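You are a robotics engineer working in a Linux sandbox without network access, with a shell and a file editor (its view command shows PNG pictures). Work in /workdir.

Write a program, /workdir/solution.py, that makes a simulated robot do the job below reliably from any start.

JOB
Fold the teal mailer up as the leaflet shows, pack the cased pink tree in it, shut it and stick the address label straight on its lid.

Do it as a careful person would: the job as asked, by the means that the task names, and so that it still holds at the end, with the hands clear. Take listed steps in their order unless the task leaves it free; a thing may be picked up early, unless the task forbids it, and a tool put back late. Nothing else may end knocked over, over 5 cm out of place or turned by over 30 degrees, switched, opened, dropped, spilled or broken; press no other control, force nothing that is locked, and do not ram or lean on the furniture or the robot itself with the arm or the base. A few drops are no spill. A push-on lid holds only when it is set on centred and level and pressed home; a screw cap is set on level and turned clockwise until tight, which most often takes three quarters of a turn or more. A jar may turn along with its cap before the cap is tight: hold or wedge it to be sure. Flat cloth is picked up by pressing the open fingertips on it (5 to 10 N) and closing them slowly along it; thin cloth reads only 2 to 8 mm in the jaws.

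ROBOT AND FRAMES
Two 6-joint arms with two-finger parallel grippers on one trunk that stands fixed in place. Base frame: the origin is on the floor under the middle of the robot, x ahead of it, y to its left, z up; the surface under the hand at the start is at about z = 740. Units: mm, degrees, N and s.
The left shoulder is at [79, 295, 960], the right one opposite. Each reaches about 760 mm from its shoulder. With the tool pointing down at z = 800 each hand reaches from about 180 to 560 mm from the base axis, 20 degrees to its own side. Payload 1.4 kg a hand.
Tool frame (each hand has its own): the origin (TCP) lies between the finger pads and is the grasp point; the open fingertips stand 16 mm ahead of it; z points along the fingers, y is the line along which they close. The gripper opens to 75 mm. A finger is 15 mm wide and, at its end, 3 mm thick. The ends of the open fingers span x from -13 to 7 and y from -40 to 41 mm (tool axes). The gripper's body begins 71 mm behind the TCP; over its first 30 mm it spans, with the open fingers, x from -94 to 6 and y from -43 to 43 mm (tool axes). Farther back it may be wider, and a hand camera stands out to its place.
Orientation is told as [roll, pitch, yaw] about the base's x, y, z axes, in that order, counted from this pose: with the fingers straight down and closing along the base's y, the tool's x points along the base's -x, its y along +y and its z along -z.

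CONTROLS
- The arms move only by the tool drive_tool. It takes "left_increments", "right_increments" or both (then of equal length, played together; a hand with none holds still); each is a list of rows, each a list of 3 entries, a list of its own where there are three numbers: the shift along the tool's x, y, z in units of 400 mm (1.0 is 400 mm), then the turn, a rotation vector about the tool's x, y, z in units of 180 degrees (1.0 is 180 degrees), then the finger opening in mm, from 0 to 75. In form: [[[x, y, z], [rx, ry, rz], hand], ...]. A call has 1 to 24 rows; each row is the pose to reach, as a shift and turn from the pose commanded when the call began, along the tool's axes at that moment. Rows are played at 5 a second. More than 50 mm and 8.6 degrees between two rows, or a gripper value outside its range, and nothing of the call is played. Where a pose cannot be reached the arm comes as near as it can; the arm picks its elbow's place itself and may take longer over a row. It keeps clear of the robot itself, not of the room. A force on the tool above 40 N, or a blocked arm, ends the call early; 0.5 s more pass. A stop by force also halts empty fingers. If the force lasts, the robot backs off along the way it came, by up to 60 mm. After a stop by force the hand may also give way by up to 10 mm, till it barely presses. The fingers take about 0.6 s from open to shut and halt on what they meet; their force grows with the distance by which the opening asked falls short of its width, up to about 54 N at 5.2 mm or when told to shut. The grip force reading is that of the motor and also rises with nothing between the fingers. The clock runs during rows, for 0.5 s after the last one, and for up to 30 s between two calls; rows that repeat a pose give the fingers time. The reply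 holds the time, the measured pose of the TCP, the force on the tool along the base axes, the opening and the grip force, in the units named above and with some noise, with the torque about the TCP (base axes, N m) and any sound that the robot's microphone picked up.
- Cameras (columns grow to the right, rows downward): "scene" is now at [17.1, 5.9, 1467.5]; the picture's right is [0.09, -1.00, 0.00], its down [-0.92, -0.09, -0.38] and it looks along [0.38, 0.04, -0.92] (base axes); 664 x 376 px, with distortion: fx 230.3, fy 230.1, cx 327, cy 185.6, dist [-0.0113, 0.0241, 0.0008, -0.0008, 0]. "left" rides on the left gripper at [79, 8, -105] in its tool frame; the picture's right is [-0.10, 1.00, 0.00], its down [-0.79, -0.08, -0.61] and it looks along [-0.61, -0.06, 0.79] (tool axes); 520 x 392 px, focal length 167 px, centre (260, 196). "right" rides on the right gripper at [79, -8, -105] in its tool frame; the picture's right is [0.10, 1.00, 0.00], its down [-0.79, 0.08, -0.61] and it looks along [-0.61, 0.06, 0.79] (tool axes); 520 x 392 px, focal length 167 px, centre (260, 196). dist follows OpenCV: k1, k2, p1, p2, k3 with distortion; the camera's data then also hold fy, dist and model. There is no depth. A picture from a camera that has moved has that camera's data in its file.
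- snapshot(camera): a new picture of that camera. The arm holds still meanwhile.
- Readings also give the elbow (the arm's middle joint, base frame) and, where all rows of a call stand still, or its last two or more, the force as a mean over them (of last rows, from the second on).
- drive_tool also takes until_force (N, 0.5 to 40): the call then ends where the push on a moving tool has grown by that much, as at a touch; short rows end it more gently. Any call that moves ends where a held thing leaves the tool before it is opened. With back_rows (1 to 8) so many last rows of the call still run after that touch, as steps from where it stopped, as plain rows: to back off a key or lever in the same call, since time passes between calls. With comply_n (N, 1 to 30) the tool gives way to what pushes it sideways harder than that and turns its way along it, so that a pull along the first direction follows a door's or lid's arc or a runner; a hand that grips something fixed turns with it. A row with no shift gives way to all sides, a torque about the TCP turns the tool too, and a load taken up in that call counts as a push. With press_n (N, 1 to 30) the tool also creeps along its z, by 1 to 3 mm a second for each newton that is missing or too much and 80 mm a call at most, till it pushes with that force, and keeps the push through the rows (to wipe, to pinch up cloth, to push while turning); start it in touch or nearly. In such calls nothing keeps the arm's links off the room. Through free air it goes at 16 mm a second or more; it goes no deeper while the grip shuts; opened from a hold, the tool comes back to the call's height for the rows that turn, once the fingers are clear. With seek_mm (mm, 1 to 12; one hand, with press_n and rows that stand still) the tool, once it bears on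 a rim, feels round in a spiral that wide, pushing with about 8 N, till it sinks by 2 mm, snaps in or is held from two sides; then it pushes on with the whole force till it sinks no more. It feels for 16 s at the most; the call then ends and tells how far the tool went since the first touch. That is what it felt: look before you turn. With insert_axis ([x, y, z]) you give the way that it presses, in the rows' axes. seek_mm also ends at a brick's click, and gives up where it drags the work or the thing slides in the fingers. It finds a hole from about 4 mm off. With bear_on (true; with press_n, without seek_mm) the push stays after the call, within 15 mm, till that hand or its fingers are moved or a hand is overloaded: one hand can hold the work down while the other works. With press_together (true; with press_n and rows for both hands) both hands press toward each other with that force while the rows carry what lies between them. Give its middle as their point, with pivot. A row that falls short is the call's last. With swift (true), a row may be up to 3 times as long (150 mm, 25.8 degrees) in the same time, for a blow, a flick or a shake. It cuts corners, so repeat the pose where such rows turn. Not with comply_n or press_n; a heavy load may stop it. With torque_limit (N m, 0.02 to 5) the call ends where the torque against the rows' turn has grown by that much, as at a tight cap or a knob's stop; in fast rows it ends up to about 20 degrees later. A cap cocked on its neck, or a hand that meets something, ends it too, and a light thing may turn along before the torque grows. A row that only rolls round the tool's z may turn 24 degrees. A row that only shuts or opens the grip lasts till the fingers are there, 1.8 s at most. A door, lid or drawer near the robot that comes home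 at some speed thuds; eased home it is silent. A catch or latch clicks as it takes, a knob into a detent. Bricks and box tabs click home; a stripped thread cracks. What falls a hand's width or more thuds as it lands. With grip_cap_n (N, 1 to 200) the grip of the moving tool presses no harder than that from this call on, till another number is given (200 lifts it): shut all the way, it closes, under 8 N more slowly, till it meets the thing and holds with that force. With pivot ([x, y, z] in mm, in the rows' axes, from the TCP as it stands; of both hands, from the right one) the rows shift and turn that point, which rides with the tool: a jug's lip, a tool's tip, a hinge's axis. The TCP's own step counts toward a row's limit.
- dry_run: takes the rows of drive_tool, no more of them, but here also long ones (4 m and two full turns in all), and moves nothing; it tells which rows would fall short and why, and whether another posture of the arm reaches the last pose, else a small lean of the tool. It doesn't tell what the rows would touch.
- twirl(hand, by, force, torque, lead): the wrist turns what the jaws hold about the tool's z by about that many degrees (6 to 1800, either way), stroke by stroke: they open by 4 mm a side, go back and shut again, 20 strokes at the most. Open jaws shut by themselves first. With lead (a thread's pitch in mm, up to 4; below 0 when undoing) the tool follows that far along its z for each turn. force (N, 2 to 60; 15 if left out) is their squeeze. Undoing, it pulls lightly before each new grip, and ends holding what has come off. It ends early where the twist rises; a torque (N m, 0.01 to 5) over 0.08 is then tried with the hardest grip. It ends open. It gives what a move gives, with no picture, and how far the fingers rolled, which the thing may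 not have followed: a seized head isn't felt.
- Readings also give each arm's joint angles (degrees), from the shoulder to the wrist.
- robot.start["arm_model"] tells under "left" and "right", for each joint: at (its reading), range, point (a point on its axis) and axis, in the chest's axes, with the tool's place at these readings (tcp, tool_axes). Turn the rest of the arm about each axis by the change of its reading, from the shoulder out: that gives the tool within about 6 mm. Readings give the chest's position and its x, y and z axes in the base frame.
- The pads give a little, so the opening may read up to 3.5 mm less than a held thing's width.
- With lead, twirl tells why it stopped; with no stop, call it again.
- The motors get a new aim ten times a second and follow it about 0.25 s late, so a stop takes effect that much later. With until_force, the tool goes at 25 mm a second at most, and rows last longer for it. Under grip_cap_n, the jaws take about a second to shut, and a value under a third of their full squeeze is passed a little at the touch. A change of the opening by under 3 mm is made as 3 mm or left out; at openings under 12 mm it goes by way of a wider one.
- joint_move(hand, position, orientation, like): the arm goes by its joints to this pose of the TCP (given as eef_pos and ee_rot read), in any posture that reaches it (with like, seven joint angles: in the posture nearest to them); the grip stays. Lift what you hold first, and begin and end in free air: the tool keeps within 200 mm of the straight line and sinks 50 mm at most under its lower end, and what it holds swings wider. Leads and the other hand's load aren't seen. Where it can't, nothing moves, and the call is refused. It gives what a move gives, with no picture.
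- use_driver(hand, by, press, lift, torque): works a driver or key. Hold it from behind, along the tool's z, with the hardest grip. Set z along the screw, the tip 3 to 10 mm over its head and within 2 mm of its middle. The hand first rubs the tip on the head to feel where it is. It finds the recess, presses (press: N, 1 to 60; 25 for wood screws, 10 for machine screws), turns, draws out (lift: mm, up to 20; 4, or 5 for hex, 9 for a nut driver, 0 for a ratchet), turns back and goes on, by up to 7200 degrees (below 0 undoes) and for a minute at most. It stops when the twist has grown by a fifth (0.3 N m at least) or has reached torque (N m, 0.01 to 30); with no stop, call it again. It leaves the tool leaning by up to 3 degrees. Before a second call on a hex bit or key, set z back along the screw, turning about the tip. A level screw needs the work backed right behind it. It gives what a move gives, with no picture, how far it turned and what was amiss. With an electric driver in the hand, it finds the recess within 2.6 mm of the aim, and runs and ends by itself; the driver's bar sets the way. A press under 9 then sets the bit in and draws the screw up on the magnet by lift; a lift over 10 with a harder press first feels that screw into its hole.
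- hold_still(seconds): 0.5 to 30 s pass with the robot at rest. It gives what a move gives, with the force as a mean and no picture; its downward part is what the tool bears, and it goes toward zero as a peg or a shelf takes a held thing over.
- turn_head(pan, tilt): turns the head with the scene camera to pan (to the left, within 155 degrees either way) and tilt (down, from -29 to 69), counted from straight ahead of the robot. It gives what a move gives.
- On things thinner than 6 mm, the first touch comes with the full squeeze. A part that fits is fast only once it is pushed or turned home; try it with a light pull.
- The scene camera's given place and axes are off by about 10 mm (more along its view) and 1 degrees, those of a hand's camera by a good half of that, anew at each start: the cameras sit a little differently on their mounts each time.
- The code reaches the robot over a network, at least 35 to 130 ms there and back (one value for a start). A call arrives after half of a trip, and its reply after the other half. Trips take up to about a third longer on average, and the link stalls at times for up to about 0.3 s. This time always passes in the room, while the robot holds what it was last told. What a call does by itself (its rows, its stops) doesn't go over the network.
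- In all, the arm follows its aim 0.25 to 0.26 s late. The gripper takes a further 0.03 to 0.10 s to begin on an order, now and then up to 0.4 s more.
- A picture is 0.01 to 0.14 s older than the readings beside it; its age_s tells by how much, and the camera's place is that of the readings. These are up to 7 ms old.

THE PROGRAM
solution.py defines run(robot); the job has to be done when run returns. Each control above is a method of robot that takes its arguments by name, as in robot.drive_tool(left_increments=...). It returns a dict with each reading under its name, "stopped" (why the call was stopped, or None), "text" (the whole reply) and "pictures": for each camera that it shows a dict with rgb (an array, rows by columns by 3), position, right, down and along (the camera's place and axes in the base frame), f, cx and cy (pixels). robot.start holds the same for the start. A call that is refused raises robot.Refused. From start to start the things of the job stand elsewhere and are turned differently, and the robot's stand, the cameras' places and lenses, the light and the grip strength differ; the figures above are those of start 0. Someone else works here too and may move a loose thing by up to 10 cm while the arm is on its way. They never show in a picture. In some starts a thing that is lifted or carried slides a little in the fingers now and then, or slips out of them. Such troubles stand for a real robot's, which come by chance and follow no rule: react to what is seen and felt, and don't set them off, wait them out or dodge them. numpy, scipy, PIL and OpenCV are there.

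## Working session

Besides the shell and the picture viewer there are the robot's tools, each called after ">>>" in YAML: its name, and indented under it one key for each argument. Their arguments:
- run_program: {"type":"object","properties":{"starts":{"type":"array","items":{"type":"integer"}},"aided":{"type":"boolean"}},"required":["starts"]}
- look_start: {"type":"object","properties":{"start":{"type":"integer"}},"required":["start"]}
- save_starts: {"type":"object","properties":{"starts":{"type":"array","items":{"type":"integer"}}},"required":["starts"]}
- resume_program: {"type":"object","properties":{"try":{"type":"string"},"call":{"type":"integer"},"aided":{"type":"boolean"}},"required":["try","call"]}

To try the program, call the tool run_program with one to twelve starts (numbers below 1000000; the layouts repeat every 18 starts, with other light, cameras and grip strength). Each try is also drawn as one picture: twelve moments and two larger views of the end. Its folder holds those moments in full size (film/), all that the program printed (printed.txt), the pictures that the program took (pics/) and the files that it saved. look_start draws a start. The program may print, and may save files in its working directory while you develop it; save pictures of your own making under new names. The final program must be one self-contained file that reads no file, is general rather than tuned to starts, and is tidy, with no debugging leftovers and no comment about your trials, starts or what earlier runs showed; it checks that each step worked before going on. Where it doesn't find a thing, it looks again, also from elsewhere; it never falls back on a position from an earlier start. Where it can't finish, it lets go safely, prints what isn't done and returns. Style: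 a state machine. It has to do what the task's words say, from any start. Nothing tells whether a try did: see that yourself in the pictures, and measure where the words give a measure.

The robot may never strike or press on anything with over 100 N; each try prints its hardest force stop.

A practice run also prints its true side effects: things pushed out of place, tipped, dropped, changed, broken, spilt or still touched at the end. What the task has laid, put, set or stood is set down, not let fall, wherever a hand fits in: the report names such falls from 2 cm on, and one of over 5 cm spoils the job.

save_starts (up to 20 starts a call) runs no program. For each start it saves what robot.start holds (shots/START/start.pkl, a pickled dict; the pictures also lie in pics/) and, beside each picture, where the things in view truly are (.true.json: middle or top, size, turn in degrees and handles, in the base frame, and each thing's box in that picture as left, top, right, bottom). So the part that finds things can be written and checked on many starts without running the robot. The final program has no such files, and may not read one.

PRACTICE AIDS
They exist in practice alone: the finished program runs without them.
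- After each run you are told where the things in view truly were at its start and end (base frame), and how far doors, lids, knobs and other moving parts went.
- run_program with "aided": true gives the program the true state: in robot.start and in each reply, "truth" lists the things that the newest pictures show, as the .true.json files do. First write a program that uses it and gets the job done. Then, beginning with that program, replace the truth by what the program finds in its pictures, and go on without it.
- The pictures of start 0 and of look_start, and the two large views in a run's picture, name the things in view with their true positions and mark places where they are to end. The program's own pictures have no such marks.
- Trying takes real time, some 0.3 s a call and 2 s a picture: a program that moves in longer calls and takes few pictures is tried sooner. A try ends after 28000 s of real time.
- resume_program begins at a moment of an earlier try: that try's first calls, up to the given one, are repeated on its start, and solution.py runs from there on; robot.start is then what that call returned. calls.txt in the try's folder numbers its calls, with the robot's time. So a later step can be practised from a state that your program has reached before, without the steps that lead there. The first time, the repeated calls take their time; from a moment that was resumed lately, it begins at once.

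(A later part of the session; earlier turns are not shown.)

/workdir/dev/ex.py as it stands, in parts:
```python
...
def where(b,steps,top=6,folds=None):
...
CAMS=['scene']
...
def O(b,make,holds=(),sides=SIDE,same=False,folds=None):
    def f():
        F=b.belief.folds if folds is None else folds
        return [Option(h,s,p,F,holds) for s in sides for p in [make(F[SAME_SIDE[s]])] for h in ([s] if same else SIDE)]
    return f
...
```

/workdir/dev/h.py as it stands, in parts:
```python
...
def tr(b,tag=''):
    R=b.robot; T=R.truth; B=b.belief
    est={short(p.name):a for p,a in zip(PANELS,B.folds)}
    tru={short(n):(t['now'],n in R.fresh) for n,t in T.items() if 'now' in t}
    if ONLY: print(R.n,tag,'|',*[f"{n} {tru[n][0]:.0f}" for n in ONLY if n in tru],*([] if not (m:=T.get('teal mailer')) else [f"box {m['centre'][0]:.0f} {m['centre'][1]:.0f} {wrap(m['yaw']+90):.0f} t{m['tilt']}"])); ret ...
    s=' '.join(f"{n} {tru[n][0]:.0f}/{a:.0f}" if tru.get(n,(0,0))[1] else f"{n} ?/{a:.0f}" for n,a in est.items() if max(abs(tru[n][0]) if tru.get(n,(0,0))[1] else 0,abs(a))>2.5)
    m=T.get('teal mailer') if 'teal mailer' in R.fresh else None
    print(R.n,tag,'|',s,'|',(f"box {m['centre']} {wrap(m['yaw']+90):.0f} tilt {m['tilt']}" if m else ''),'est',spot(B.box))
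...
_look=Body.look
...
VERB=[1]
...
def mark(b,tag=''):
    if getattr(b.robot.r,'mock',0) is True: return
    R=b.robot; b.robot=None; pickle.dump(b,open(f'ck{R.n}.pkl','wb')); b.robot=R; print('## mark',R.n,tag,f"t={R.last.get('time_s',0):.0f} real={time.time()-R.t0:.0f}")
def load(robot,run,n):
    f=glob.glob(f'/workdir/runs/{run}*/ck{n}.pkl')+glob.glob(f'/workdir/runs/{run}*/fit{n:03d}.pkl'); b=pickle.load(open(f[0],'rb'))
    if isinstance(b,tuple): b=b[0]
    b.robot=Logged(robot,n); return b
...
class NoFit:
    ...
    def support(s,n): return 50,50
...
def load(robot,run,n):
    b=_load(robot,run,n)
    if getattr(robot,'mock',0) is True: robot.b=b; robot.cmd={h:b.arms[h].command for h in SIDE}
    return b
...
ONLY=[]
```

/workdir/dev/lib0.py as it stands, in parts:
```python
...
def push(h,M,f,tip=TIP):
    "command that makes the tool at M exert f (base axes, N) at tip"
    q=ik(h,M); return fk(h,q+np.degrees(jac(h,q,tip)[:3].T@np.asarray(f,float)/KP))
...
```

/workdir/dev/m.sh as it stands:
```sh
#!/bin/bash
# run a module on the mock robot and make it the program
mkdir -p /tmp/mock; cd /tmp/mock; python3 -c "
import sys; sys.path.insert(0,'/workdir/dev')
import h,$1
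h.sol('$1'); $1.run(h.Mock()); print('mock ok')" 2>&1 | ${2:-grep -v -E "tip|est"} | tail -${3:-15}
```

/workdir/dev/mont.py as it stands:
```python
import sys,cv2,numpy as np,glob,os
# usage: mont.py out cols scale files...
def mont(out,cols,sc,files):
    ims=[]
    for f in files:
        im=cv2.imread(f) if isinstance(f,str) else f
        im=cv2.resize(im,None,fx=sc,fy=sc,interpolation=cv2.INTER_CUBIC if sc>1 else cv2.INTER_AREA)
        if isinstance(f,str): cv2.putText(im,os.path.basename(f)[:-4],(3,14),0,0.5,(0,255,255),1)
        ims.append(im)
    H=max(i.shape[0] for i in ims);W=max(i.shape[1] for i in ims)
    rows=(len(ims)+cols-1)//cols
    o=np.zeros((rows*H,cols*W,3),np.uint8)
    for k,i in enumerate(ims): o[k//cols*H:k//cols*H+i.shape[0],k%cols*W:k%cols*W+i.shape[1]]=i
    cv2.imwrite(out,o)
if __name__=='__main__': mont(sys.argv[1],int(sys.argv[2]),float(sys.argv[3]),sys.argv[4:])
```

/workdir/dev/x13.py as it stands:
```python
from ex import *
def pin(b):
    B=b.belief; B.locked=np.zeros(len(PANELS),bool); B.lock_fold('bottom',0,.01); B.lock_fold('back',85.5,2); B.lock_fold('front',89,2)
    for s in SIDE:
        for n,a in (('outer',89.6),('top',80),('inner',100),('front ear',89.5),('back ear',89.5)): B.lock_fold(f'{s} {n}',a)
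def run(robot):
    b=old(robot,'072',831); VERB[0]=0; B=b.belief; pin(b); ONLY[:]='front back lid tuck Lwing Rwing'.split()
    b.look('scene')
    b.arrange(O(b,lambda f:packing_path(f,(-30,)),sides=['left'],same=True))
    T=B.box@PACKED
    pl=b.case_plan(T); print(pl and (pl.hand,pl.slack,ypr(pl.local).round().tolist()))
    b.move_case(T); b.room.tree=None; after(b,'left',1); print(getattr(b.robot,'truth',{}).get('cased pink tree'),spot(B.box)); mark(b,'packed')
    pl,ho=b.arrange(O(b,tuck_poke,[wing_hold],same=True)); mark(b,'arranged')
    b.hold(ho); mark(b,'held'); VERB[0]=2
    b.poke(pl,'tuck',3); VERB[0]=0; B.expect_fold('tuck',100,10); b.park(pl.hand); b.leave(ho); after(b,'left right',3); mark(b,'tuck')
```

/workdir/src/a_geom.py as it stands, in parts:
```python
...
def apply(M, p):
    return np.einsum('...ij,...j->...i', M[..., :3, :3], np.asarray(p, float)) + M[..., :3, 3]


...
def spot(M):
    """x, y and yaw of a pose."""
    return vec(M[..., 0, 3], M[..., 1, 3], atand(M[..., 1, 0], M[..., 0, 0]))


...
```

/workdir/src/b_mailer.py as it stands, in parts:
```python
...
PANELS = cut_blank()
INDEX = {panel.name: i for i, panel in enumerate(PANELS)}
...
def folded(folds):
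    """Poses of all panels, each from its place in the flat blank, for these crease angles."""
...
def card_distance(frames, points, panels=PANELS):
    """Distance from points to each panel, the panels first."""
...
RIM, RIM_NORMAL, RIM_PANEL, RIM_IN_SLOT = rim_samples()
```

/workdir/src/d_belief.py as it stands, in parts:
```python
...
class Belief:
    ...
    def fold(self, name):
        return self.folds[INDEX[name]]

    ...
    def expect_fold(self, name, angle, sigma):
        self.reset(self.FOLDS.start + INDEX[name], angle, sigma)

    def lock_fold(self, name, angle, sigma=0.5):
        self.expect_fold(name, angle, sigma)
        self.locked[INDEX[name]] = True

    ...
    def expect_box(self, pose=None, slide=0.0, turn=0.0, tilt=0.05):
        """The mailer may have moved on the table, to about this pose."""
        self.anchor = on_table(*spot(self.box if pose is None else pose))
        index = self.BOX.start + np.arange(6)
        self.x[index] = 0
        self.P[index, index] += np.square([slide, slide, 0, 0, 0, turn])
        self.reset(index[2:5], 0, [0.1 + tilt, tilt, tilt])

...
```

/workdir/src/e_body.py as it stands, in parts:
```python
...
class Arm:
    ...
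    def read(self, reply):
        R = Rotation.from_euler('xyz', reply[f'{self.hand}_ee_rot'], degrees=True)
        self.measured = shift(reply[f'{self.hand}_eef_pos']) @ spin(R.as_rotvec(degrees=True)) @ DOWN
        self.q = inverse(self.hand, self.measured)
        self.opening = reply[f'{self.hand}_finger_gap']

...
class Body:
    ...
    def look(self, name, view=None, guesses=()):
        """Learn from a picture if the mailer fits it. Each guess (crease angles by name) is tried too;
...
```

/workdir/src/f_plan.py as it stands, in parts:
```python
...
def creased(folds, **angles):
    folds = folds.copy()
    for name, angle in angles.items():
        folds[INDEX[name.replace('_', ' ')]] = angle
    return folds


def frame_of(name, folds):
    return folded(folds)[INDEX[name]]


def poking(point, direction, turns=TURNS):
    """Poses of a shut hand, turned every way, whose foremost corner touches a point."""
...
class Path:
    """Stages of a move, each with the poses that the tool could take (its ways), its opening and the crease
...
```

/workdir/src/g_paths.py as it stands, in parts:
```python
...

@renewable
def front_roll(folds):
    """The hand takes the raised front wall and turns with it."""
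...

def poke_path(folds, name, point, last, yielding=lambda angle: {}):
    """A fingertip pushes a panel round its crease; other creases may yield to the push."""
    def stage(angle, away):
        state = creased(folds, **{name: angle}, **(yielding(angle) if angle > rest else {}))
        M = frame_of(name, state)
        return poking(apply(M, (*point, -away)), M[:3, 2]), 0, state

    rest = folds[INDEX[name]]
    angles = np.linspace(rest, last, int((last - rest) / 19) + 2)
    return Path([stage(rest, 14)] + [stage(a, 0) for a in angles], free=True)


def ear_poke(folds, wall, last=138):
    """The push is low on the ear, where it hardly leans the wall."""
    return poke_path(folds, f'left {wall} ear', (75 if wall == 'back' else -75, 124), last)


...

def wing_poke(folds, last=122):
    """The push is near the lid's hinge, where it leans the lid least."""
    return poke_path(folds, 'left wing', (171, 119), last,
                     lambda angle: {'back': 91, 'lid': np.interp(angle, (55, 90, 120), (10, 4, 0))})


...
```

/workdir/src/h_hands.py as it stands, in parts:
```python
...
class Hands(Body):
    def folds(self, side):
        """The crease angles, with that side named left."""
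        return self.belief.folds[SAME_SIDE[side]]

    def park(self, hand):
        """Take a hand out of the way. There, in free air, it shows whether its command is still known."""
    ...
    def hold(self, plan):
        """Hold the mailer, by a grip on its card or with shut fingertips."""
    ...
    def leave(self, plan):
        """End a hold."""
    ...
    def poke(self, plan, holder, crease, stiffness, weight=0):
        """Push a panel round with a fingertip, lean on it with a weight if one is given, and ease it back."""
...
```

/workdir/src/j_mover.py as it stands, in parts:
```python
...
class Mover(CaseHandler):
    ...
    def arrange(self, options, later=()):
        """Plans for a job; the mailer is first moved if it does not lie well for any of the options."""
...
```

```bash
cd /workdir; python3 dev/mont.py w/a.png 2 0.75 runs/087_start8/fit950_right.jpg runs/087_start8/fit960_left.jpg runs/087_start8/fit1027_right.jpg runs/087_start8/fit1061_right.jpg; sed -n 1,230p src/c_sight.py
```

```text
from scipy.optimize import least_squares
from b_mailer import *

# ---------------------------------------------------------------------------
# Pictures
# ---------------------------------------------------------------------------


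class View:
    """A picture with its lens, the pose given for its camera, and its colours balanced."""

    def __init__(self, picture):
        self.given = shift(picture['position'])
        self.given[:3, :3] = np.c_[picture['right'], picture['down'], picture['along']]
        self.focal = np.array([picture['f'], picture.get('fy', picture['f'])])
        self.centre = np.array([picture['cx'], picture['cy']])
        self.lens = picture.get('dist', (0, 0, 0, 0, 0))
        rgb = np.asarray(picture['rgb'], np.float32)
        self.size = np.array(rgb.shape[1::-1])
        top, spread = rgb.max(2), np.ptp(rgb, axis=2)
        grey = rgb[(spread < 0.3 * top) & (top > 70) & (top < 240)]
        if len(grey) > 2000:
            rgb = rgb / np.median(grey / grey.mean(1, keepdims=True), 0)
        self.rgb, self.light = rgb, rgb.mean(2)
        self.teal = rgb[..., 1:].mean(2) - rgb[..., 0]

    def project(self, camera, points):
        p = apply(inv(camera), points)
        x, y = np.moveaxis(p[..., :2] / np.maximum(p[..., 2:], 1e-3), -1, 0)
        k1, k2, p1, p2, k3 = self.lens
        r = np.minimum(x * x + y * y, 4)
        k = 1 + k1 * r + k2 * r * r + k3 * r ** 3
        return self.centre + self.focal * vec(x * k + 2 * p1 * x * y + p2 * (r + 2 * x * x),
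                                              y * k + 2 * p2 * x * y + p1 * (r + 2 * y * y))

    def shows(self, pixels, border=3):
        return ((pixels > border) & (pixels < self.size - 1 - border)).all(-1)

    def across(self, camera, points, tangents, outward):
        """Pixels of points on a rim, and the rim's outward normals in the picture."""
        u = self.project(camera, points)
        t = unit(self.project(camera, points + 0.1 * tangents) - u)
        n = vec(t[:, 1], -t[:, 0])
        scale = 10 * ((self.project(camera, points + 0.1 * outward) - u) * n).sum(1)
        return u, n * np.sign(scale)[:, None], np.maximum(abs(scale), 1e-3)


def sample(image, pixels):
    pixels = np.clip(pixels, -1e4, 1e4).astype(np.float32)
    return cv2.remap(image, pixels[..., 0], pixels[..., 1], cv2.INTER_LINEAR, borderMode=cv2.BORDER_REPLICATE)


def profiles(image, pixels, normals, offsets):
    """The image along each normal, smoothed along the rim."""
    line = pixels[:, None] + normals[:, None] * offsets[:, None]
    side = vec(-normals[:, 1], normals[:, 0])[:, None]
    return sum(sample(image, line + k * side) for k in (-1, 0, 1)) / 3


def fall(profile):
    """How much a profile of half-pixel steps drops at each of them."""
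    drop = np.zeros_like(profile)
    drop[:, 2:-2] = (profile[:, :-4] + profile[:, 1:-3] - profile[:, 3:-1] - profile[:, 4:]) / 2
    return drop


def peak(values, best, offsets):
    rows, best = np.arange(len(best)), best.clip(1, len(offsets) - 2)
    a, b, c = (values[rows, best + k] for k in (-1, 0, 1))
    return offsets[best] + np.clip(0.25 * (a - c) / np.minimum(a - 2 * b + c, -1e-6), -0.5, 0.5)


# ---------------------------------------------------------------------------
# Where a hand's camera sits, from the outline of its fingers
# ---------------------------------------------------------------------------

FINGER_BACK = np.array([(-53, 23), (-44, 19.5), (-32, 14.7), (-20, 9.7), (-10, 6), (-2, 4.8), (5, 3.6),
                        (12, 2.4), (16, 1.7)]).T
FINGER_SLOPE = np.array([(-32, -43.6), (-20, -35.5), (-10, -29.5), (0, -23), (8, -17.1), (14, -10.6)]).T


def finger_outline(gap):
    """Points on the fingers' outline as the camera sees it, with tangents and outward directions."""
    rows, half = [], 0.52 * gap
    for s in (1, -1):
        for z in np.arange(14, -50, -2.0):
            below, here, above = np.interp([z - 0.5, z, z + 0.5], *FINGER_BACK)
            rows.append([(6 + (16 - z) / 64, s * (half + here), z), (0, s * (below - above), -1), (0, s, 0)])
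        rows += 6 * [[(6, s * (half + 0.85), 16), (0, 1, 0), (0, 0, 1)]]
        if gap > 60:
            rows += [[(np.interp(z, *FINGER_SLOPE), s * half, z), (-1, 0, -1), (-1, 0, 0)]
                     for z in np.arange(10, -30, -2.0)]
            rows += [[(x, s * (half + 23), -62), (1, 0, 0), (0, 0, -1)] for x in np.arange(4, -15, -2.0)]
    return np.array(rows, float).transpose(1, 0, 2)


def fit_mount(nominal, shots):
    """The camera's true pose on the tool, and the share of the outline that agrees with it."""
    def attempt(d):
        for reach in (12, 8, 5, 3, 2, 2):
            offsets, found = np.arange(-reach - 2, reach + 2.1, 0.5), []
            for view, gap in shots:
                points, tangents, outward = finger_outline(gap)
                u, n, _ = view.across(nominal @ nudge(d), points, tangents, outward)
                rise = -fall(profiles(view.light, u, n, offsets))
                edge = u + n * peak(rise, rise.argmax(1), offsets)[:, None]
                found.append((view, points, edge, n, rise.max(1) > 20))

            def misses(d):
                return np.concatenate([np.where(seen, ((view.project(nominal @ nudge(d), p) - edge) * n).sum(1), 9)
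                                       for view, p, edge, n, seen in found])

            d = least_squares(lambda d: np.r_[misses(d), d[3:] / 0.4], d, loss='cauchy',
                              f_scale=max(0.3, reach / 8), max_nfev=12).x
        return np.mean(abs(misses(d)) < 0.7), nominal @ nudge(d)

    share, mount = max((attempt(np.array([0, 0, z, 0, 0, 0.0])) for z in (-12, 0, 12)), key=lambda a: a[0])
    return mount, share


# ---------------------------------------------------------------------------
# Fitting the mailer's rims to a picture
# ---------------------------------------------------------------------------

def ray_entry(planes, eye, rays):
    """Where rays enter a convex body, in ray lengths (inf for a miss), and by which plane."""
    slope = rays @ planes[:, :3].T
    t = -(planes[:, 3] + planes[:, :3] @ eye) / np.where(slope == 0, 1e-12, slope)
    inward, leave = np.where(slope < 0, t, -np.inf), np.where(slope >= 0, t, np.inf).min(1)
    enter = inward.max(1)
    return np.where((enter < leave) & (leave > 0), enter, np.inf), inward.argmax(1)


def first_card(frames, eye, points):
    """Along rays through points: distance (1 at the point), the panel met, and if by a face."""
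    depth, which, face = np.full(len(points), np.inf), np.full(len(points), -1), np.zeros(len(points), bool)
    for i, (panel, M) in enumerate(zip(PANELS, frames)):
        t, plane = ray_entry(panel.planes, apply(inv(M), eye), (points - eye) @ M[:3, :3])
        nearer = t < depth
        depth[nearer], which[nearer], face[nearer] = t[nearer], i, plane[nearer] < 2
    return depth, which, face


def behind_balls(eye, points, centres, radii):
    rays, offsets = unit(points - eye), centres - eye
    outside = norm(offsets) > radii + 8
    offsets, radii = offsets[outside], radii[outside]
    along = rays @ offsets.T
    return ((along > 0) & (along < norm(points - eye)[:, None] + radii)
            & (norm(offsets) ** 2 - along ** 2 < (radii + 2) ** 2)).any(1)


class Rims:
    """The rims of teal faces that a camera, posed in the mailer's frame, ought to show."""

    def __init__(self, view, camera, folds, balls):
        self.view, self.camera, self.frames = view, camera, folded(folds)
        eye = camera[:3, 3]
        height = (apply(inv(self.frames), eye)[:, 2] - CARD / 2)[RIM_PANEL]
        M = self.frames[RIM_PANEL]
        points = apply(M, RIM + vec(0, 0, CARD * (height > 0)))
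        outward = np.einsum('nij,nj->ni', M[:, :3, :3], RIM_NORMAL)
        u, n, scale = view.across(camera, points, np.cross(M[:, :3, 2], outward), outward)
        k = np.flatnonzero(view.shows(u) & (apply(inv(camera), points)[:, 2] > 20) & (scale > 0.16)
                           & (abs(height) > 0.12 * norm(points - eye)))
        k = k[~behind_balls(eye, points[k], *balls)]
        step = outward[k] / scale[k, None]
        _, inner, inner_face = first_card(self.frames, eye, points[k] - 2.2 * step)
        depth, _, outer_face = first_card(self.frames, eye, points[k] + 1.1 * step)
        k = k[(inner == RIM_PANEL[k]) & inner_face & (~outer_face | RIM_IN_SLOT[k] & (scale[k] > 0.5))
              & (depth > 0.97)]
        self.points, self.pixels, self.normals, self.panel = points[k], u[k], n[k], RIM_PANEL[k]

    def jacobian(self, about):
        """Pixels that each sample moves outward as the camera is nudged and the creases turn."""
        slope = vec(*[100 * ((self.view.project(self.camera, self.points + 0.01 * e) - self.pixels)
                             * self.normals).sum(1) for e in np.eye(3)])
        J = np.c_[-slope, -np.radians(np.cross(self.points - about, slope)), np.zeros((len(slope), len(PANELS)))]
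        for i, (panel, M) in enumerate(zip(PANELS, self.frames)):
            moment = np.cross(self.points - apply(M, panel.pivot), slope)
            J[:, 6 + i] = np.radians(moment @ (M[:3, :3] @ panel.axis)) * RIDES_ON[self.panel, i]
        return J

    def search(self, reach):
        """Offsets to the nearest clear step from teal to something else, and where there is one."""
        offsets = np.arange(-np.ceil(reach.max()) - 4, np.ceil(reach.max()) + 4.1, 0.5)
        teal, light = (profiles(image, self.pixels, self.normals, offsets)
                       for image in (self.view.teal, self.view.light))
        drop, inside = fall(teal), np.roll(teal, 4, 1)
        outside = np.minimum(np.roll(teal, -2, 1), np.roll(teal, -4, 1))
        step = ((drop >= np.roll(drop, 1, 1)) & (drop > np.roll(drop, -1, 1)) & (drop > 0.15 * inside)
                & (inside > np.maximum(0.4 * np.roll(light, 4, 1), 8)) & (outside < 0.62 * inside)
                & (abs(offsets) <= reach[:, None]))
        score = step * np.minimum(2 * drop / np.maximum(inside, 1), 1) * np.exp(-1.4 * (offsets / reach[:, None]) ** 2)
        return peak(drop, score.argmax(1), offsets), score.max(1) > 0


class Fit:
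    """The change of the camera's pose and of the crease angles that best explains a picture."""

    def __init__(self, view, camera, folds, prior, about, hiders, rounds=9):
        self.change, self.spread, self.share = np.zeros(len(prior)), prior, 0.0
        self.rims, self.agrees = None, np.zeros(0, bool)
        change, doubt, known = np.zeros(len(prior)), prior, inv(prior)
        for _ in range(rounds):
            moved = nudge(change, about)
            rims = Rims(view, moved @ camera, folds + change[6:], hiders(moved))
            if len(rims.panel) < 10:
                return
            J = rims.jacobian(about + change[:3])
            reach = np.clip(2.5 * np.sqrt(np.einsum('ni,ij,nj->n', J, doubt, J)), 2, 45)
            offset, found = rims.search(reach)
            step = np.zeros(len(prior))
            for narrow in (0.6, 0.36, 0.24, 0.15, 0.12, 0.12):
                width = np.maximum(reach * narrow, 0.6)
                weight = found / (1 + ((offset - J @ step) / width) ** 2) ** 2 / (4 * width ** 2)
                information = (J.T * weight) @ J + known
                step = np.linalg.solve(information, (J.T * weight) @ offset - known @ change)
            change = change + step
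            doubt = 3 * inv(information) + 0.3 * doubt
        self.change, self.spread, self.rims = change, inv(information), rims
        self.agrees = found & (abs(offset - J @ step) < 1.2)
        self.share = self.agrees.mean()

    def support(self, name):
        """How many rim samples of a panel agree with the picture, and how many ought to."""
        own = self.rims.panel == INDEX[name] if self.rims else np.zeros(0, bool)
        return int(self.agrees[own].sum()), int(own.sum())
```

View /workdir/w/a.png

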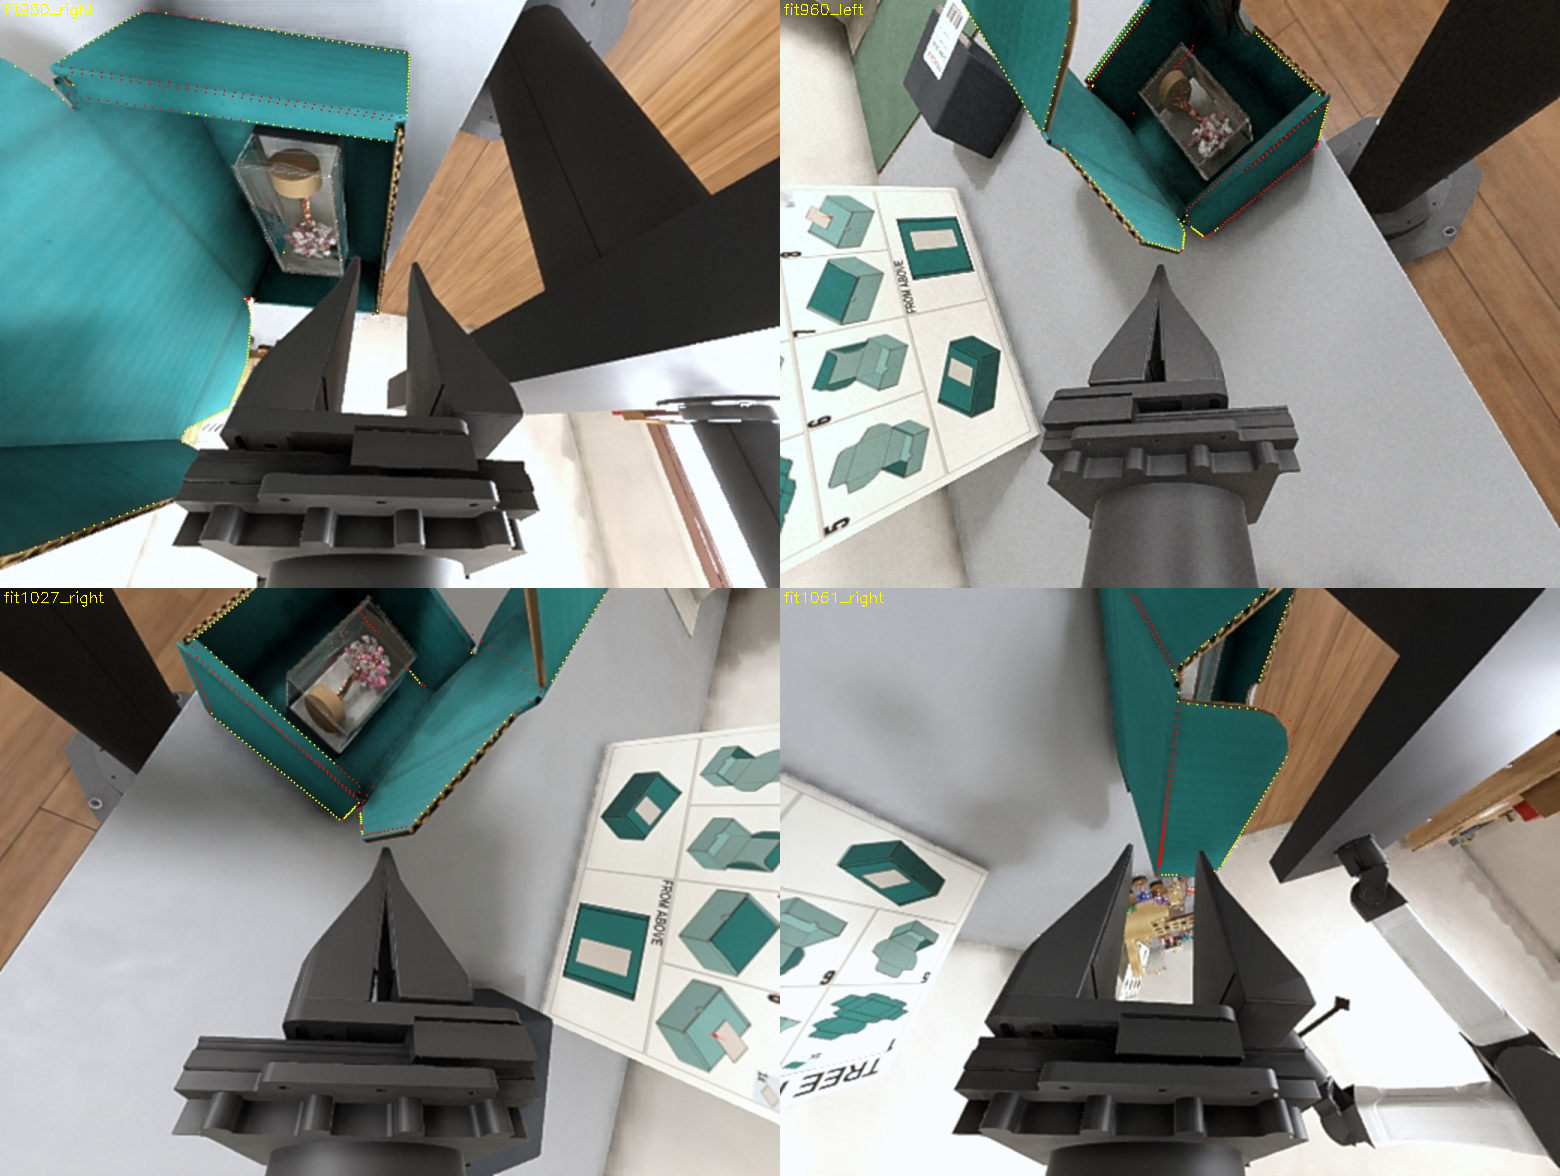

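```bash
cd /workdir; python3 - <<'E'
p='src/b_mailer.py'; s=open(p).read()
s+='''RIM_ON_CREASE = (card_distance(folded(np.zeros(len(PANELS))), RIM + 0.9 * RIM_NORMAL) == 0).any(0)
'''
open(p,'w').write(s)
p='src/c_sight.py'; s=open(p).read()
s=s.replace('''        k = k[(inner == RIM_PANEL[k]) & inner_face & (~outer_face | RIM_IN_SLOT[k] & (scale[k] > 0.5))
              & (depth > 0.97)]
''','''        k = k[(inner == RIM_PANEL[k]) & inner_face & (~outer_face | RIM_IN_SLOT[k] & (scale[k] > 0.5))
              & (depth > np.where(RIM_ON_CREASE[k], 9, 0.97))]
''')
open(p,'w').write(s)
p='src/g_paths.py'; s=open(p).read()
old=s[s.index('def poke_path'):s.index('def ear_poke')]
new='''def poke_path(folds, name, point, last, inset=0, yielding=lambda angle: {}):
    """A fingertip pushes a panel round its crease, and may move in toward it by `inset`;
    other creases may yield to the push."""
    def stage(angle, away):
        state = creased(folds, **{name: angle}, **(yielding(angle) if angle > rest else {}))
        M = frame_of(name, state)
        return poking(apply(M, (point[0], point[1] - inset * min(angle / 40, 1), -away)), M[:3, 2]), 0, state

    rest = folds[INDEX[name]]
    angles = np.linspace(rest, last, int((last - rest) / 19) + 2)
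    return Path([stage(rest, 14)] + [stage(a, 0) for a in angles], free=True)


'''
s=s.replace(old,new)
old=s[s.index('def wing_poke'):s.index('@renewable\ndef lid_close')]
new='''def wing_poke(folds, last=126):
    """The push is near the lid's hinge, where it leans the lid least."""
    return poke_path(folds, 'left wing', (177, 118), last, 8,
                     lambda angle: {'back': 90, 'lid': np.interp(angle, (55, 90, 120), (8, 4, 0))})


'''
s=s.replace(old,new)
open(p,'w').write(s)
E
cat dev/t31.py; cat > dev/t40.py <<'E'
from x13 import *
from k_label import *
import h
print(RIM_ON_CREASE.sum(),len(RIM))
for f in sorted(glob.glob('/workdir/runs/08[67]*/fit*.pkl')):
    b,name,v,T,fr=pickle.load(open(f,'rb')); r=h._look(b,name,v); print(f[-26:],name,f'{r.share:.2f}',r.agrees.sum(),b.belief.folds[[1,2,3,4,10,16]],spot(b.belief.box))
E
cd dev; python3 t40.py
```

```text
from ex import *
import glob
for f in sorted(glob.glob('/workdir/runs/'+sys.argv[1]+'*/fit*.pkl'))[-int(sys.argv[2]):]:
    b,name,v,T,fresh=pickle.load(open(f,'rb')); B=b.belief
    print(f[-10:],name,'prior',spot(B.box),B.folds[1:3],np.sqrt(np.diag(B.P))[B.FOLDS][1:3])
    import h; fit=h._look(b,name,v); m=T['teal mailer']
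    print('   post',spot(B.box),B.folds[1:3],np.sqrt(np.diag(B.P))[B.FOLDS][1:3],fit.share.round(2),fit.support('front'),'true',m['centre'],wrap(m['yaw']+90),T['teal mailer front wall']['now'],'teal mailer front wall' in fresh)
1196 1807
uns/086_start8/fit1007.pkl right 0.74 68 [89.4 88.3 11.3 84.6 59.6  5.1] [348.3 -19.8  12. ]
uns/086_start8/fit1008.pkl scene 0.93 105 [90.  88.2 10.3 79.  70.   3.9] [348.9 -22.6  11.8]
uns/086_start8/fit1038.pkl scene 0.94 150 [90.2 88.6  6.5 79.4 70.  67.5] [347.5 -21.6  13. ]
uns/086_start8/fit1041.pkl left 0.93 85 [91.5 88.7  5.5 70.4  8.8 61.7] [349.3 -21.5  13.2]
runs/086_start8/fit947.pkl scene 0.96 213 [89.  87.2  0.6 74.2  1.2  0.6] [356.3 -20.   10.8]
runs/086_start8/fit950.pkl right 0.82 66 [89.9 87.  -1.3 74.6  1.3  0.4] [353.9 -19.6  10.8]
runs/086_start8/fit951.pkl scene 0.93 99 [89.1 87.3  0.3 74.2  1.1  0.6] [356.5 -20.   10.9]
runs/086_start8/fit963.pkl left 0.91 106 [92.  86.7  0.6 70.8  0.3  3.7] [351.5 -23.5  10.6]
runs/086_start8/fit990.pkl scene 0.88 148 [91.8 87.6  8.8 78.6 70.   3.1] [345.9 -23.1  11.7]
runs/086_start8/fit993.pkl left 0.52 123 [91.9 88.   9.7 78.8 70.   3.9] [348.9 -22.5  11.5]
runs/086_start8/fit994.pkl scene 0.95 105 [91.9 88.1  9.3 78.9 70.   3.9] [348.6 -22.6  11.6]
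uns/087_start8/fit1013.pkl scene 0.80 170 [ 88.5  88.8  -6.3 116.1  52.9  -0. ] [361.3 -18.9  -9.5]
uns/087_start8/fit1016.pkl left 0.68 148 [ 89.8  88.1  -3.2 167.1  17.2  -0.6] [359.7 -21.7  -8.3]
uns/087_start8/fit1017.pkl scene 0.96 93 [ 88.1  88.7  -5.6 118.2  25.4   0.2] [362.8 -19.   -9.8]
uns/087_start8/fit1027.pkl right 0.68 119 [ 88.   87.2  -6.2 163.6  21.9   0.2] [360.5 -17.4 -10.2]
uns/087_start8/fit1028.pkl scene 0.98 98 [ 90.   88.5  -5.8 119.7  25.2   0.2] [362.4 -19.3  -9.8]
uns/087_start8/fit1058.pkl scene 0.98 182 [ 89.8  90.3   0.8 118.3  24.6  68.7] [363.  -16.6 -10.8]
uns/087_start8/fit1061.pkl right 0.90 82 [90.3 90.6  1.3 74.9 24.3 68.1] [363.5 -16.8 -11.2]
uns/087_start8/fit1062.pkl scene 0.96 179 [ 90.2  90.5   1.1 120.4  24.3  68.9] [363.6 -16.6 -10.9]
runs/087_start8/fit947.pkl scene 0.96 213 [89.  87.2  0.6 74.2  1.2  0.6] [356.3 -20.   10.8]
runs/087_start8/fit950.pkl right 0.81 127 [87.9 86.6 -0.3 73.8  1.1  0.5] [356.1 -18.1  10.8]
runs/087_start8/fit960.pkl left 0.77 167 [89.5 86.  -0.1 73.6  1.1 -0.2] [352.  -21.1   9.7]
runs/087_start8/fit961.pkl scene 0.96 107 [90.  86.1  1.5 75.3  1.7 -0.1] [353.8 -19.   10. ]
runs/087_start8/fit992.pkl scene 0.93 164 [ 87.8  88.7  -8.7 109.   76.2  -1. ] [356.9 -24.    7.5]
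runs/087_start8/fit994.pkl right 0.69 59 [ 88.2  88.7  -7.2 122.7  70.7  -1.3] [366.  -26.5   6.4]
runs/087_start8/fit995.pkl scene 0.88 14 [ 88.6  88.9  -7.5 108.4  80.6  -0. ] [359.7 -24.1   7.5]
```

```bash
cd /workdir; cat > dev/x23.py <<'E'
from x13 import *
from k_label import *
import ex
def wings(b,s,F=None): return O(b,wing_poke,[front_hold],same=True,sides=[s],folds=F)
def run(robot):
    b=old(robot,'075',946,Labeller); VERB[0]=0; B=b.belief; pin(b); ONLY[:]='back lid tuck Lwing Rwing'.split(); B.lock_fold('tuck',74,2); b.look('scene')
    for s in SIDE:
        pl,ho=b.arrange(wings(b,s),[wings(b,OTHER[s])()] if s=='left' else []); ex.CAMS[:]=[s]
        b.hold(ho); VERB[0]=2
        b.poke(pl,ho,'left wing',3); VERB[0]=0; B.expect_fold(f'{s} wing',72,5); B.expect_fold('lid',2,3); f=b.look(s,guesses=[{f'{s} wing':a} for a in (8,25,45)]); print(B.fold(f'{s} wing'),f.share,f.support(f'{s} wing'))
        b.park(pl.hand); b.leave(ho); B.expect_box(None,3,2); b.park(ho.hand); f=b.look('scene'); tr(b,'wing'); print(spot(B.box),B.folds[1:5],B.fold(f'{s} wing'),f.support(f'{s} wing')); mark(b,s)
E
dev/m.sh x23 "grep -v est" 30
```

```text
 use left left 2 [[60.0, 50.0, -40.0], [60.0, 50.0, -40.0]] hold [-59.6  38.   35.3] [ 90. -24.  -1.] 6 at [356.9 -19.9  10.9]
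72.0 1.0 (50, 50)
985 wing |
[356.9 -19.9  10.9] [90.  85.5  2.  74. ] 72.0 (50, 50)
 use right right 1 [[-75.0, 40.0, 10.0], [-75.0, 40.0, 10.0]] hold [-59.   38.   35.3] [-90. -24.   0.] 14 at [356.9 -19.9  10.9]
72.0 1.0 (50, 50)
1021 wing |
[356.9 -19.9  10.9] [90.  85.5  2.  74. ] 72.0 (50, 50)
mock ok
```

>>> resume_program:
  try: "087_start8"
  call: 946
  aided: true

```text
start 8: the program ran to its end; ended at 1738 s after 97 calls; force stops 0; side effects: none; picture: runs/088_start8/film.png
truly, at the start (base frame, mm): teal mailer middle [401.0, 14.0, 741.0], turned -96.0 degrees; cased pink tree middle [578.0, 191.0, 760.0], turned 142.0 degrees; teal mailer inside top [405.0, 14.0, 743.0], turned -96.0 degrees; address label middle [566.0, -280.0, 815.0], turned -73.0 degrees; orange carnelian tree middle [371.0, 485.0, 772.0], turned -90.0 degrees; yellow citrine tree middle [406.0, 425.0, 772.0], turned -90.0 degrees; purple amethyst tree middle [451.0, 485.0, 772.0], turned -90.0 degrees; blue sodalite tree middle [486.0, 425.0, 772.0], turned -90.0 degrees; stepped side middle [483.0, 551.0, 850.0], turned -90.0 degrees; stepped side middle [483.0, 599.0, 850.0], turned -90.0 degrees; slotted block middle [484.0, 575.0, 750.0], turned -90.0 degrees; green aventurine tree middle [536.0, 485.0, 772.0], turned -90.0 degrees; new roller middle [531.0, -750.0, 766.0], turned -90.0 degrees; roller cradle middle [531.0, -745.0, 752.0], turned -90.0 degrees; red garnet tree middle [571.0, 425.0, 772.0], turned -90.0 degrees; teal mailer left inner wall middle [421.0, 195.0, 741.0], turned to 0.0 degrees (shut 90.0, open 0.0)
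truly, at the end (base frame, mm): teal mailer middle [346.0, -19.0, 741.0], turned -81.0 degrees; cased pink tree middle [347.0, -16.0, 763.0], turned 98.0 degrees; teal mailer inside top [350.0, -18.0, 743.0], turned -81.0 degrees; address label middle [566.0, -280.0, 815.0], turned -73.0 degrees; orange carnelian tree middle [371.0, 485.0, 772.0], turned -90.0 degrees; yellow citrine tree middle [406.0, 425.0, 772.0], turned -90.0 degrees; purple amethyst tree middle [451.0, 485.0, 772.0], turned -90.0 degrees; blue sodalite tree middle [486.0, 425.0, 772.0], turned -90.0 degrees; stepped side middle [483.0, 551.0, 850.0], turned -90.0 degrees; stepped side middle [483.0, 599.0, 850.0], turned -90.0 degrees; green aventurine tree middle [536.0, 485.0, 772.0], turned -90.0 degrees; slotted block middle [484.0, 575.0, 750.0], turned -90.0 degrees; teal mailer right lid wing middle [414.0, -108.0, 858.0], turned to 2.1 degrees (shut 90.0, open 0.0); red garnet tree middle [571.0, 425.0, 772.0], turned -90.0 degrees; teal mailer right wall top middle [359.0, -103.0, 800.0], turned to 80.5 degrees (shut 90.0, open 0.0); teal mailer right front ear middle [328.0, -108.0, 769.0], turned to 89.5 degrees (shut 90.0, open 0.0)
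truly, parts that move: teal mailer left inner wall turns from 90 (shut) to 0 (open) degrees: 0 at the start, 0 to 100.1 on the way, 100 at the end; teal mailer right lid wing turns from 90 (shut) to 0 (open) degrees: 0.5 at the start, 0.5 to 14.7 on the way, 2.1 at the end; teal mailer left lid wing turns from 90 (shut) to 0 (open) degrees: 0.5 at the start, 0.5 to 121.9 on the way, 69 at the end; teal mailer right wall top turns from 90 (shut) to 0 (open) degrees: 80.4 at the start, 80.4 to 80.5 on the way, 80.5 at the end; teal mailer front wall turns from 90 (shut) to 0 (open) degrees: 89.8 at the start, 89.8 to 91.3 on the way, 91.3 at the end; teal mailer left wall top turns from 90 (shut) to 0 (open) degrees: 79.1 at the start, 79.1 to 79.1 on the way, 79.1 at the end; teal mailer left outer wall turns from 90 (shut) to 0 (open) degrees: 89.6 at the start, 89.6 to 89.6 on the way, 89.6 at the end; teal mailer lid turns from 90 (shut) to 0 (open) degrees: 0.7 at the start, -2.8 to 15.3 on the way, 2.8 at the end
ush 3.0 gap 0.0 tip [ 39.7 108.  111.9] | back 91 lid 11 tuck 74 Lwing 25 Rwing 0 box 353 -13 11 t0
976 lag -1.6 push 3.9 gap 0.0 tip [ 28.4  98.3 111.3] | back 91 lid 9 tuck 74 Lwing 55 Rwing 0 box 353 -13 11 t0
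978 lag -2.2 push 3.8 gap 0.0 tip [ 23.4  90.1 111.4] | back 91 lid 4 tuck 74 Lwing 75 Rwing 0 box 353 -13 11 t0
980 lag -1.7 push 3.1 gap 0.0 tip [ 24.8  80.4 113.2] | back 91 lid 2 tuck 74 Lwing 90 Rwing 0 box 353 -14 11 t0
982 lag -1.9 push 2.5 gap 0.0 tip [ 27.4  70.  117.6] | back 91 lid -1 tuck 74 Lwing 108 Rwing 0 box 353 -14 11 t0
984 lag -0.5 push 2.0 gap 0.0 tip [ 25.8  59.8 120. ] | back 91 lid -3 tuck 74 Lwing 122 Rwing 0 box 353 -14 11 t0
70.60358738889798 0.748792270531401 (31, 54)
994 wing | back 91 lid -1 tuck 74 Lwing 69 Rwing 0 box 353 -14 11 t0
[349.6 -22.   11.1] [89.3 87.2  4.2 74.1] 70.53018343593772 (0, 4)
## mark 994 left t=1674 real=94
 use right right 1 [[-75.0, 40.0, 10.0], [-75.0, 40.0, 10.0]] hold [-59.4  38.   35.3] [-90. -24.   1.] 14 at [349.6 -22.   11.1]
   fit 1008 right 0.75 60
1008  | back 91 lid -1 tuck 74 Lwing 69 Rwing 0 box 350 -15 11 t0
1015 lag -0.8 push 0.0 gap 0.0 tip [  64.7 -123.   112.1] | back 91 lid -1 tuck 74 Lwing 69 Rwing 0 box 350 -15 11 t0
1017 lag 4.2 push 0.6 gap 0.0 tip [  48.5 -119.1  109.9] | back 91 lid 6 tuck 74 Lwing 69 Rwing 9 box 350 -15 11 t0
1019 lag 6.5 push 1.6 gap 0.0 tip [  41.9 -113.   109.5] | back 91 lid 11 tuck 74 Lwing 69 Rwing 14 box 350 -15 11 t1
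1021 lag 4.1 push 2.7 gap 0.0 tip [  40.2 -110.7  109.6] | back 91 lid 12 tuck 74 Lwing 69 Rwing 14 box 350 -15 11 t1
1023 lag 4.7 push 3.7 gap 0.0 tip [  35.9 -101.9  112.6] | back 91 lid 15 tuck 74 Lwing 69 Rwing 15 box 349 -15 11 t2
1025 lag 3.5 push 4.6 gap 0.0 tip [  35.2 -100.7  112.8] | back 91 lid 15 tuck 74 Lwing 69 Rwing 15 box 349 -16 11 t2
1027 lag -3.3 push 5.5 gap 0.0 tip [ 35.7 -85.3 119.3] | back 91 lid 15 tuck 74 Lwing 69 Rwing 4 box 348 -17 10 t2
1029 lag 0.1 push 5.1 gap 0.0 tip [ 35.9 -84.4 118.5] | back 91 lid 15 tuck 74 Lwing 69 Rwing 4 box 348 -17 10 t2
1031 lag -13.1 push 5.4 gap 0.0 tip [ 36.8 -65.5 121.6] | back 91 lid 15 tuck 74 Lwing 69 Rwing 6 box 348 -17 10 t2
1033 lag -8.8 push 1.9 gap 0.0 tip [ 39.9 -63.9 121. ] | back 91 lid 14 tuck 74 Lwing 69 Rwing 6 box 348 -17 10 t2
   fit 1037 right 0.15 28
72.0 0.14659685863874344 (11, 66)
1043 wing | back 91 lid 3 tuck 74 Lwing 69 Rwing 2 box 346 -19 9 t0
[350.1 -26.5   9.3] [87.3 89.   9.  74.9] 98.17136438184593 (0, 0)
## mark 1043 right t=1738 real=198
```

```bash
cd /workdir; cat runs/088_start8/printed.txt | head -50 | cut -c1-150
```

```text
 use left left 2 [[60.0, 50.0, -40.0], [60.0, 50.0, -40.0]] hold [-59.6  38.   35.3] [ 90. -24.  -1.] 6 at [356.3 -20.   10.8]
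   fit 962 left 0.79 143
962  | back 86 lid 1 tuck 74 Lwing 0 Rwing 0 box 353 -13 11 t0
968 lag 2.3 push 0.0 gap 0.0 tip [ 73.1 120.5 114.6] | back 86 lid 2 tuck 74 Lwing 3 Rwing 0 box 353 -13 11 t0
970 lag 3.1 push 1.1 gap 0.0 tip [ 48.6 116.1 113.4] | back 91 lid 8 tuck 74 Lwing 12 Rwing 0 box 353 -13 11 t0
972 lag 5.0 push 2.0 gap 0.0 tip [ 41.9 109.5 112.2] | back 91 lid 11 tuck 74 Lwing 20 Rwing 0 box 353 -13 11 t0
974 lag 2.5 push 3.0 gap 0.0 tip [ 39.7 108.  111.9] | back 91 lid 11 tuck 74 Lwing 25 Rwing 0 box 353 -13 11 t0
976 lag -1.6 push 3.9 gap 0.0 tip [ 28.4  98.3 111.3] | back 91 lid 9 tuck 74 Lwing 55 Rwing 0 box 353 -13 11 t0
978 lag -2.2 push 3.8 gap 0.0 tip [ 23.4  90.1 111.4] | back 91 lid 4 tuck 74 Lwing 75 Rwing 0 box 353 -13 11 t0
980 lag -1.7 push 3.1 gap 0.0 tip [ 24.8  80.4 113.2] | back 91 lid 2 tuck 74 Lwing 90 Rwing 0 box 353 -14 11 t0
982 lag -1.9 push 2.5 gap 0.0 tip [ 27.4  70.  117.6] | back 91 lid -1 tuck 74 Lwing 108 Rwing 0 box 353 -14 11 t0
984 lag -0.5 push 2.0 gap 0.0 tip [ 25.8  59.8 120. ] | back 91 lid -3 tuck 74 Lwing 122 Rwing 0 box 353 -14 11 t0
70.60358738889798 0.748792270531401 (31, 54)
994 wing | back 91 lid -1 tuck 74 Lwing 69 Rwing 0 box 353 -14 11 t0
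[349.6 -22.   11.1] [89.3 87.2  4.2 74.1] 70.53018343593772 (0, 4)
## mark 994 left t=1674 real=94
 use right right 1 [[-75.0, 40.0, 10.0], [-75.0, 40.0, 10.0]] hold [-59.4  38.   35.3] [-90. -24.   1.] 14 at [349.6 -22.   11.1]
   fit 1008 right 0.75 60
1008  | back 91 lid -1 tuck 74 Lwing 69 Rwing 0 box 350 -15 11 t0
1015 lag -0.8 push 0.0 gap 0.0 tip [  64.7 -123.   112.1] | back 91 lid -1 tuck 74 Lwing 69 Rwing 0 box 350 -15 11 t0
1017 lag 4.2 push 0.6 gap 0.0 tip [  48.5 -119.1  109.9] | back 91 lid 6 tuck 74 Lwing 69 Rwing 9 box 350 -15 11 t0
1019 lag 6.5 push 1.6 gap 0.0 tip [  41.9 -113.   109.5] | back 91 lid 11 tuck 74 Lwing 69 Rwing 14 box 350 -15 11 t1
1021 lag 4.1 push 2.7 gap 0.0 tip [  40.2 -110.7  109.6] | back 91 lid 12 tuck 74 Lwing 69 Rwing 14 box 350 -15 11 t1
1023 lag 4.7 push 3.7 gap 0.0 tip [  35.9 -101.9  112.6] | back 91 lid 15 tuck 74 Lwing 69 Rwing 15 box 349 -15 11 t2
1025 lag 3.5 push 4.6 gap 0.0 tip [  35.2 -100.7  112.8] | back 91 lid 15 tuck 74 Lwing 69 Rwing 15 box 349 -16 11 t2
1027 lag -3.3 push 5.5 gap 0.0 tip [ 35.7 -85.3 119.3] | back 91 lid 15 tuck 74 Lwing 69 Rwing 4 box 348 -17 10 t2
1029 lag 0.1 push 5.1 gap 0.0 tip [ 35.9 -84.4 118.5] | back 91 lid 15 tuck 74 Lwing 69 Rwing 4 box 348 -17 10 t2
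1031 lag -13.1 push 5.4 gap 0.0 tip [ 36.8 -65.5 121.6] | back 91 lid 15 tuck 74 Lwing 69 Rwing 6 box 348 -17 10 t2
1033 lag -8.8 push 1.9 gap 0.0 tip [ 39.9 -63.9 121. ] | back 91 lid 14 tuck 74 Lwing 69 Rwing 6 box 348 -17 10 t2
   fit 1037 right 0.15 28
72.0 0.14659685863874344 (11, 66)
1043 wing | back 91 lid 3 tuck 74 Lwing 69 Rwing 2 box 346 -19 9 t0
[350.1 -26.5   9.3] [87.3 89.   9.  74.9] 98.17136438184593 (0, 0)
## mark 1043 right t=1738 real=198
```

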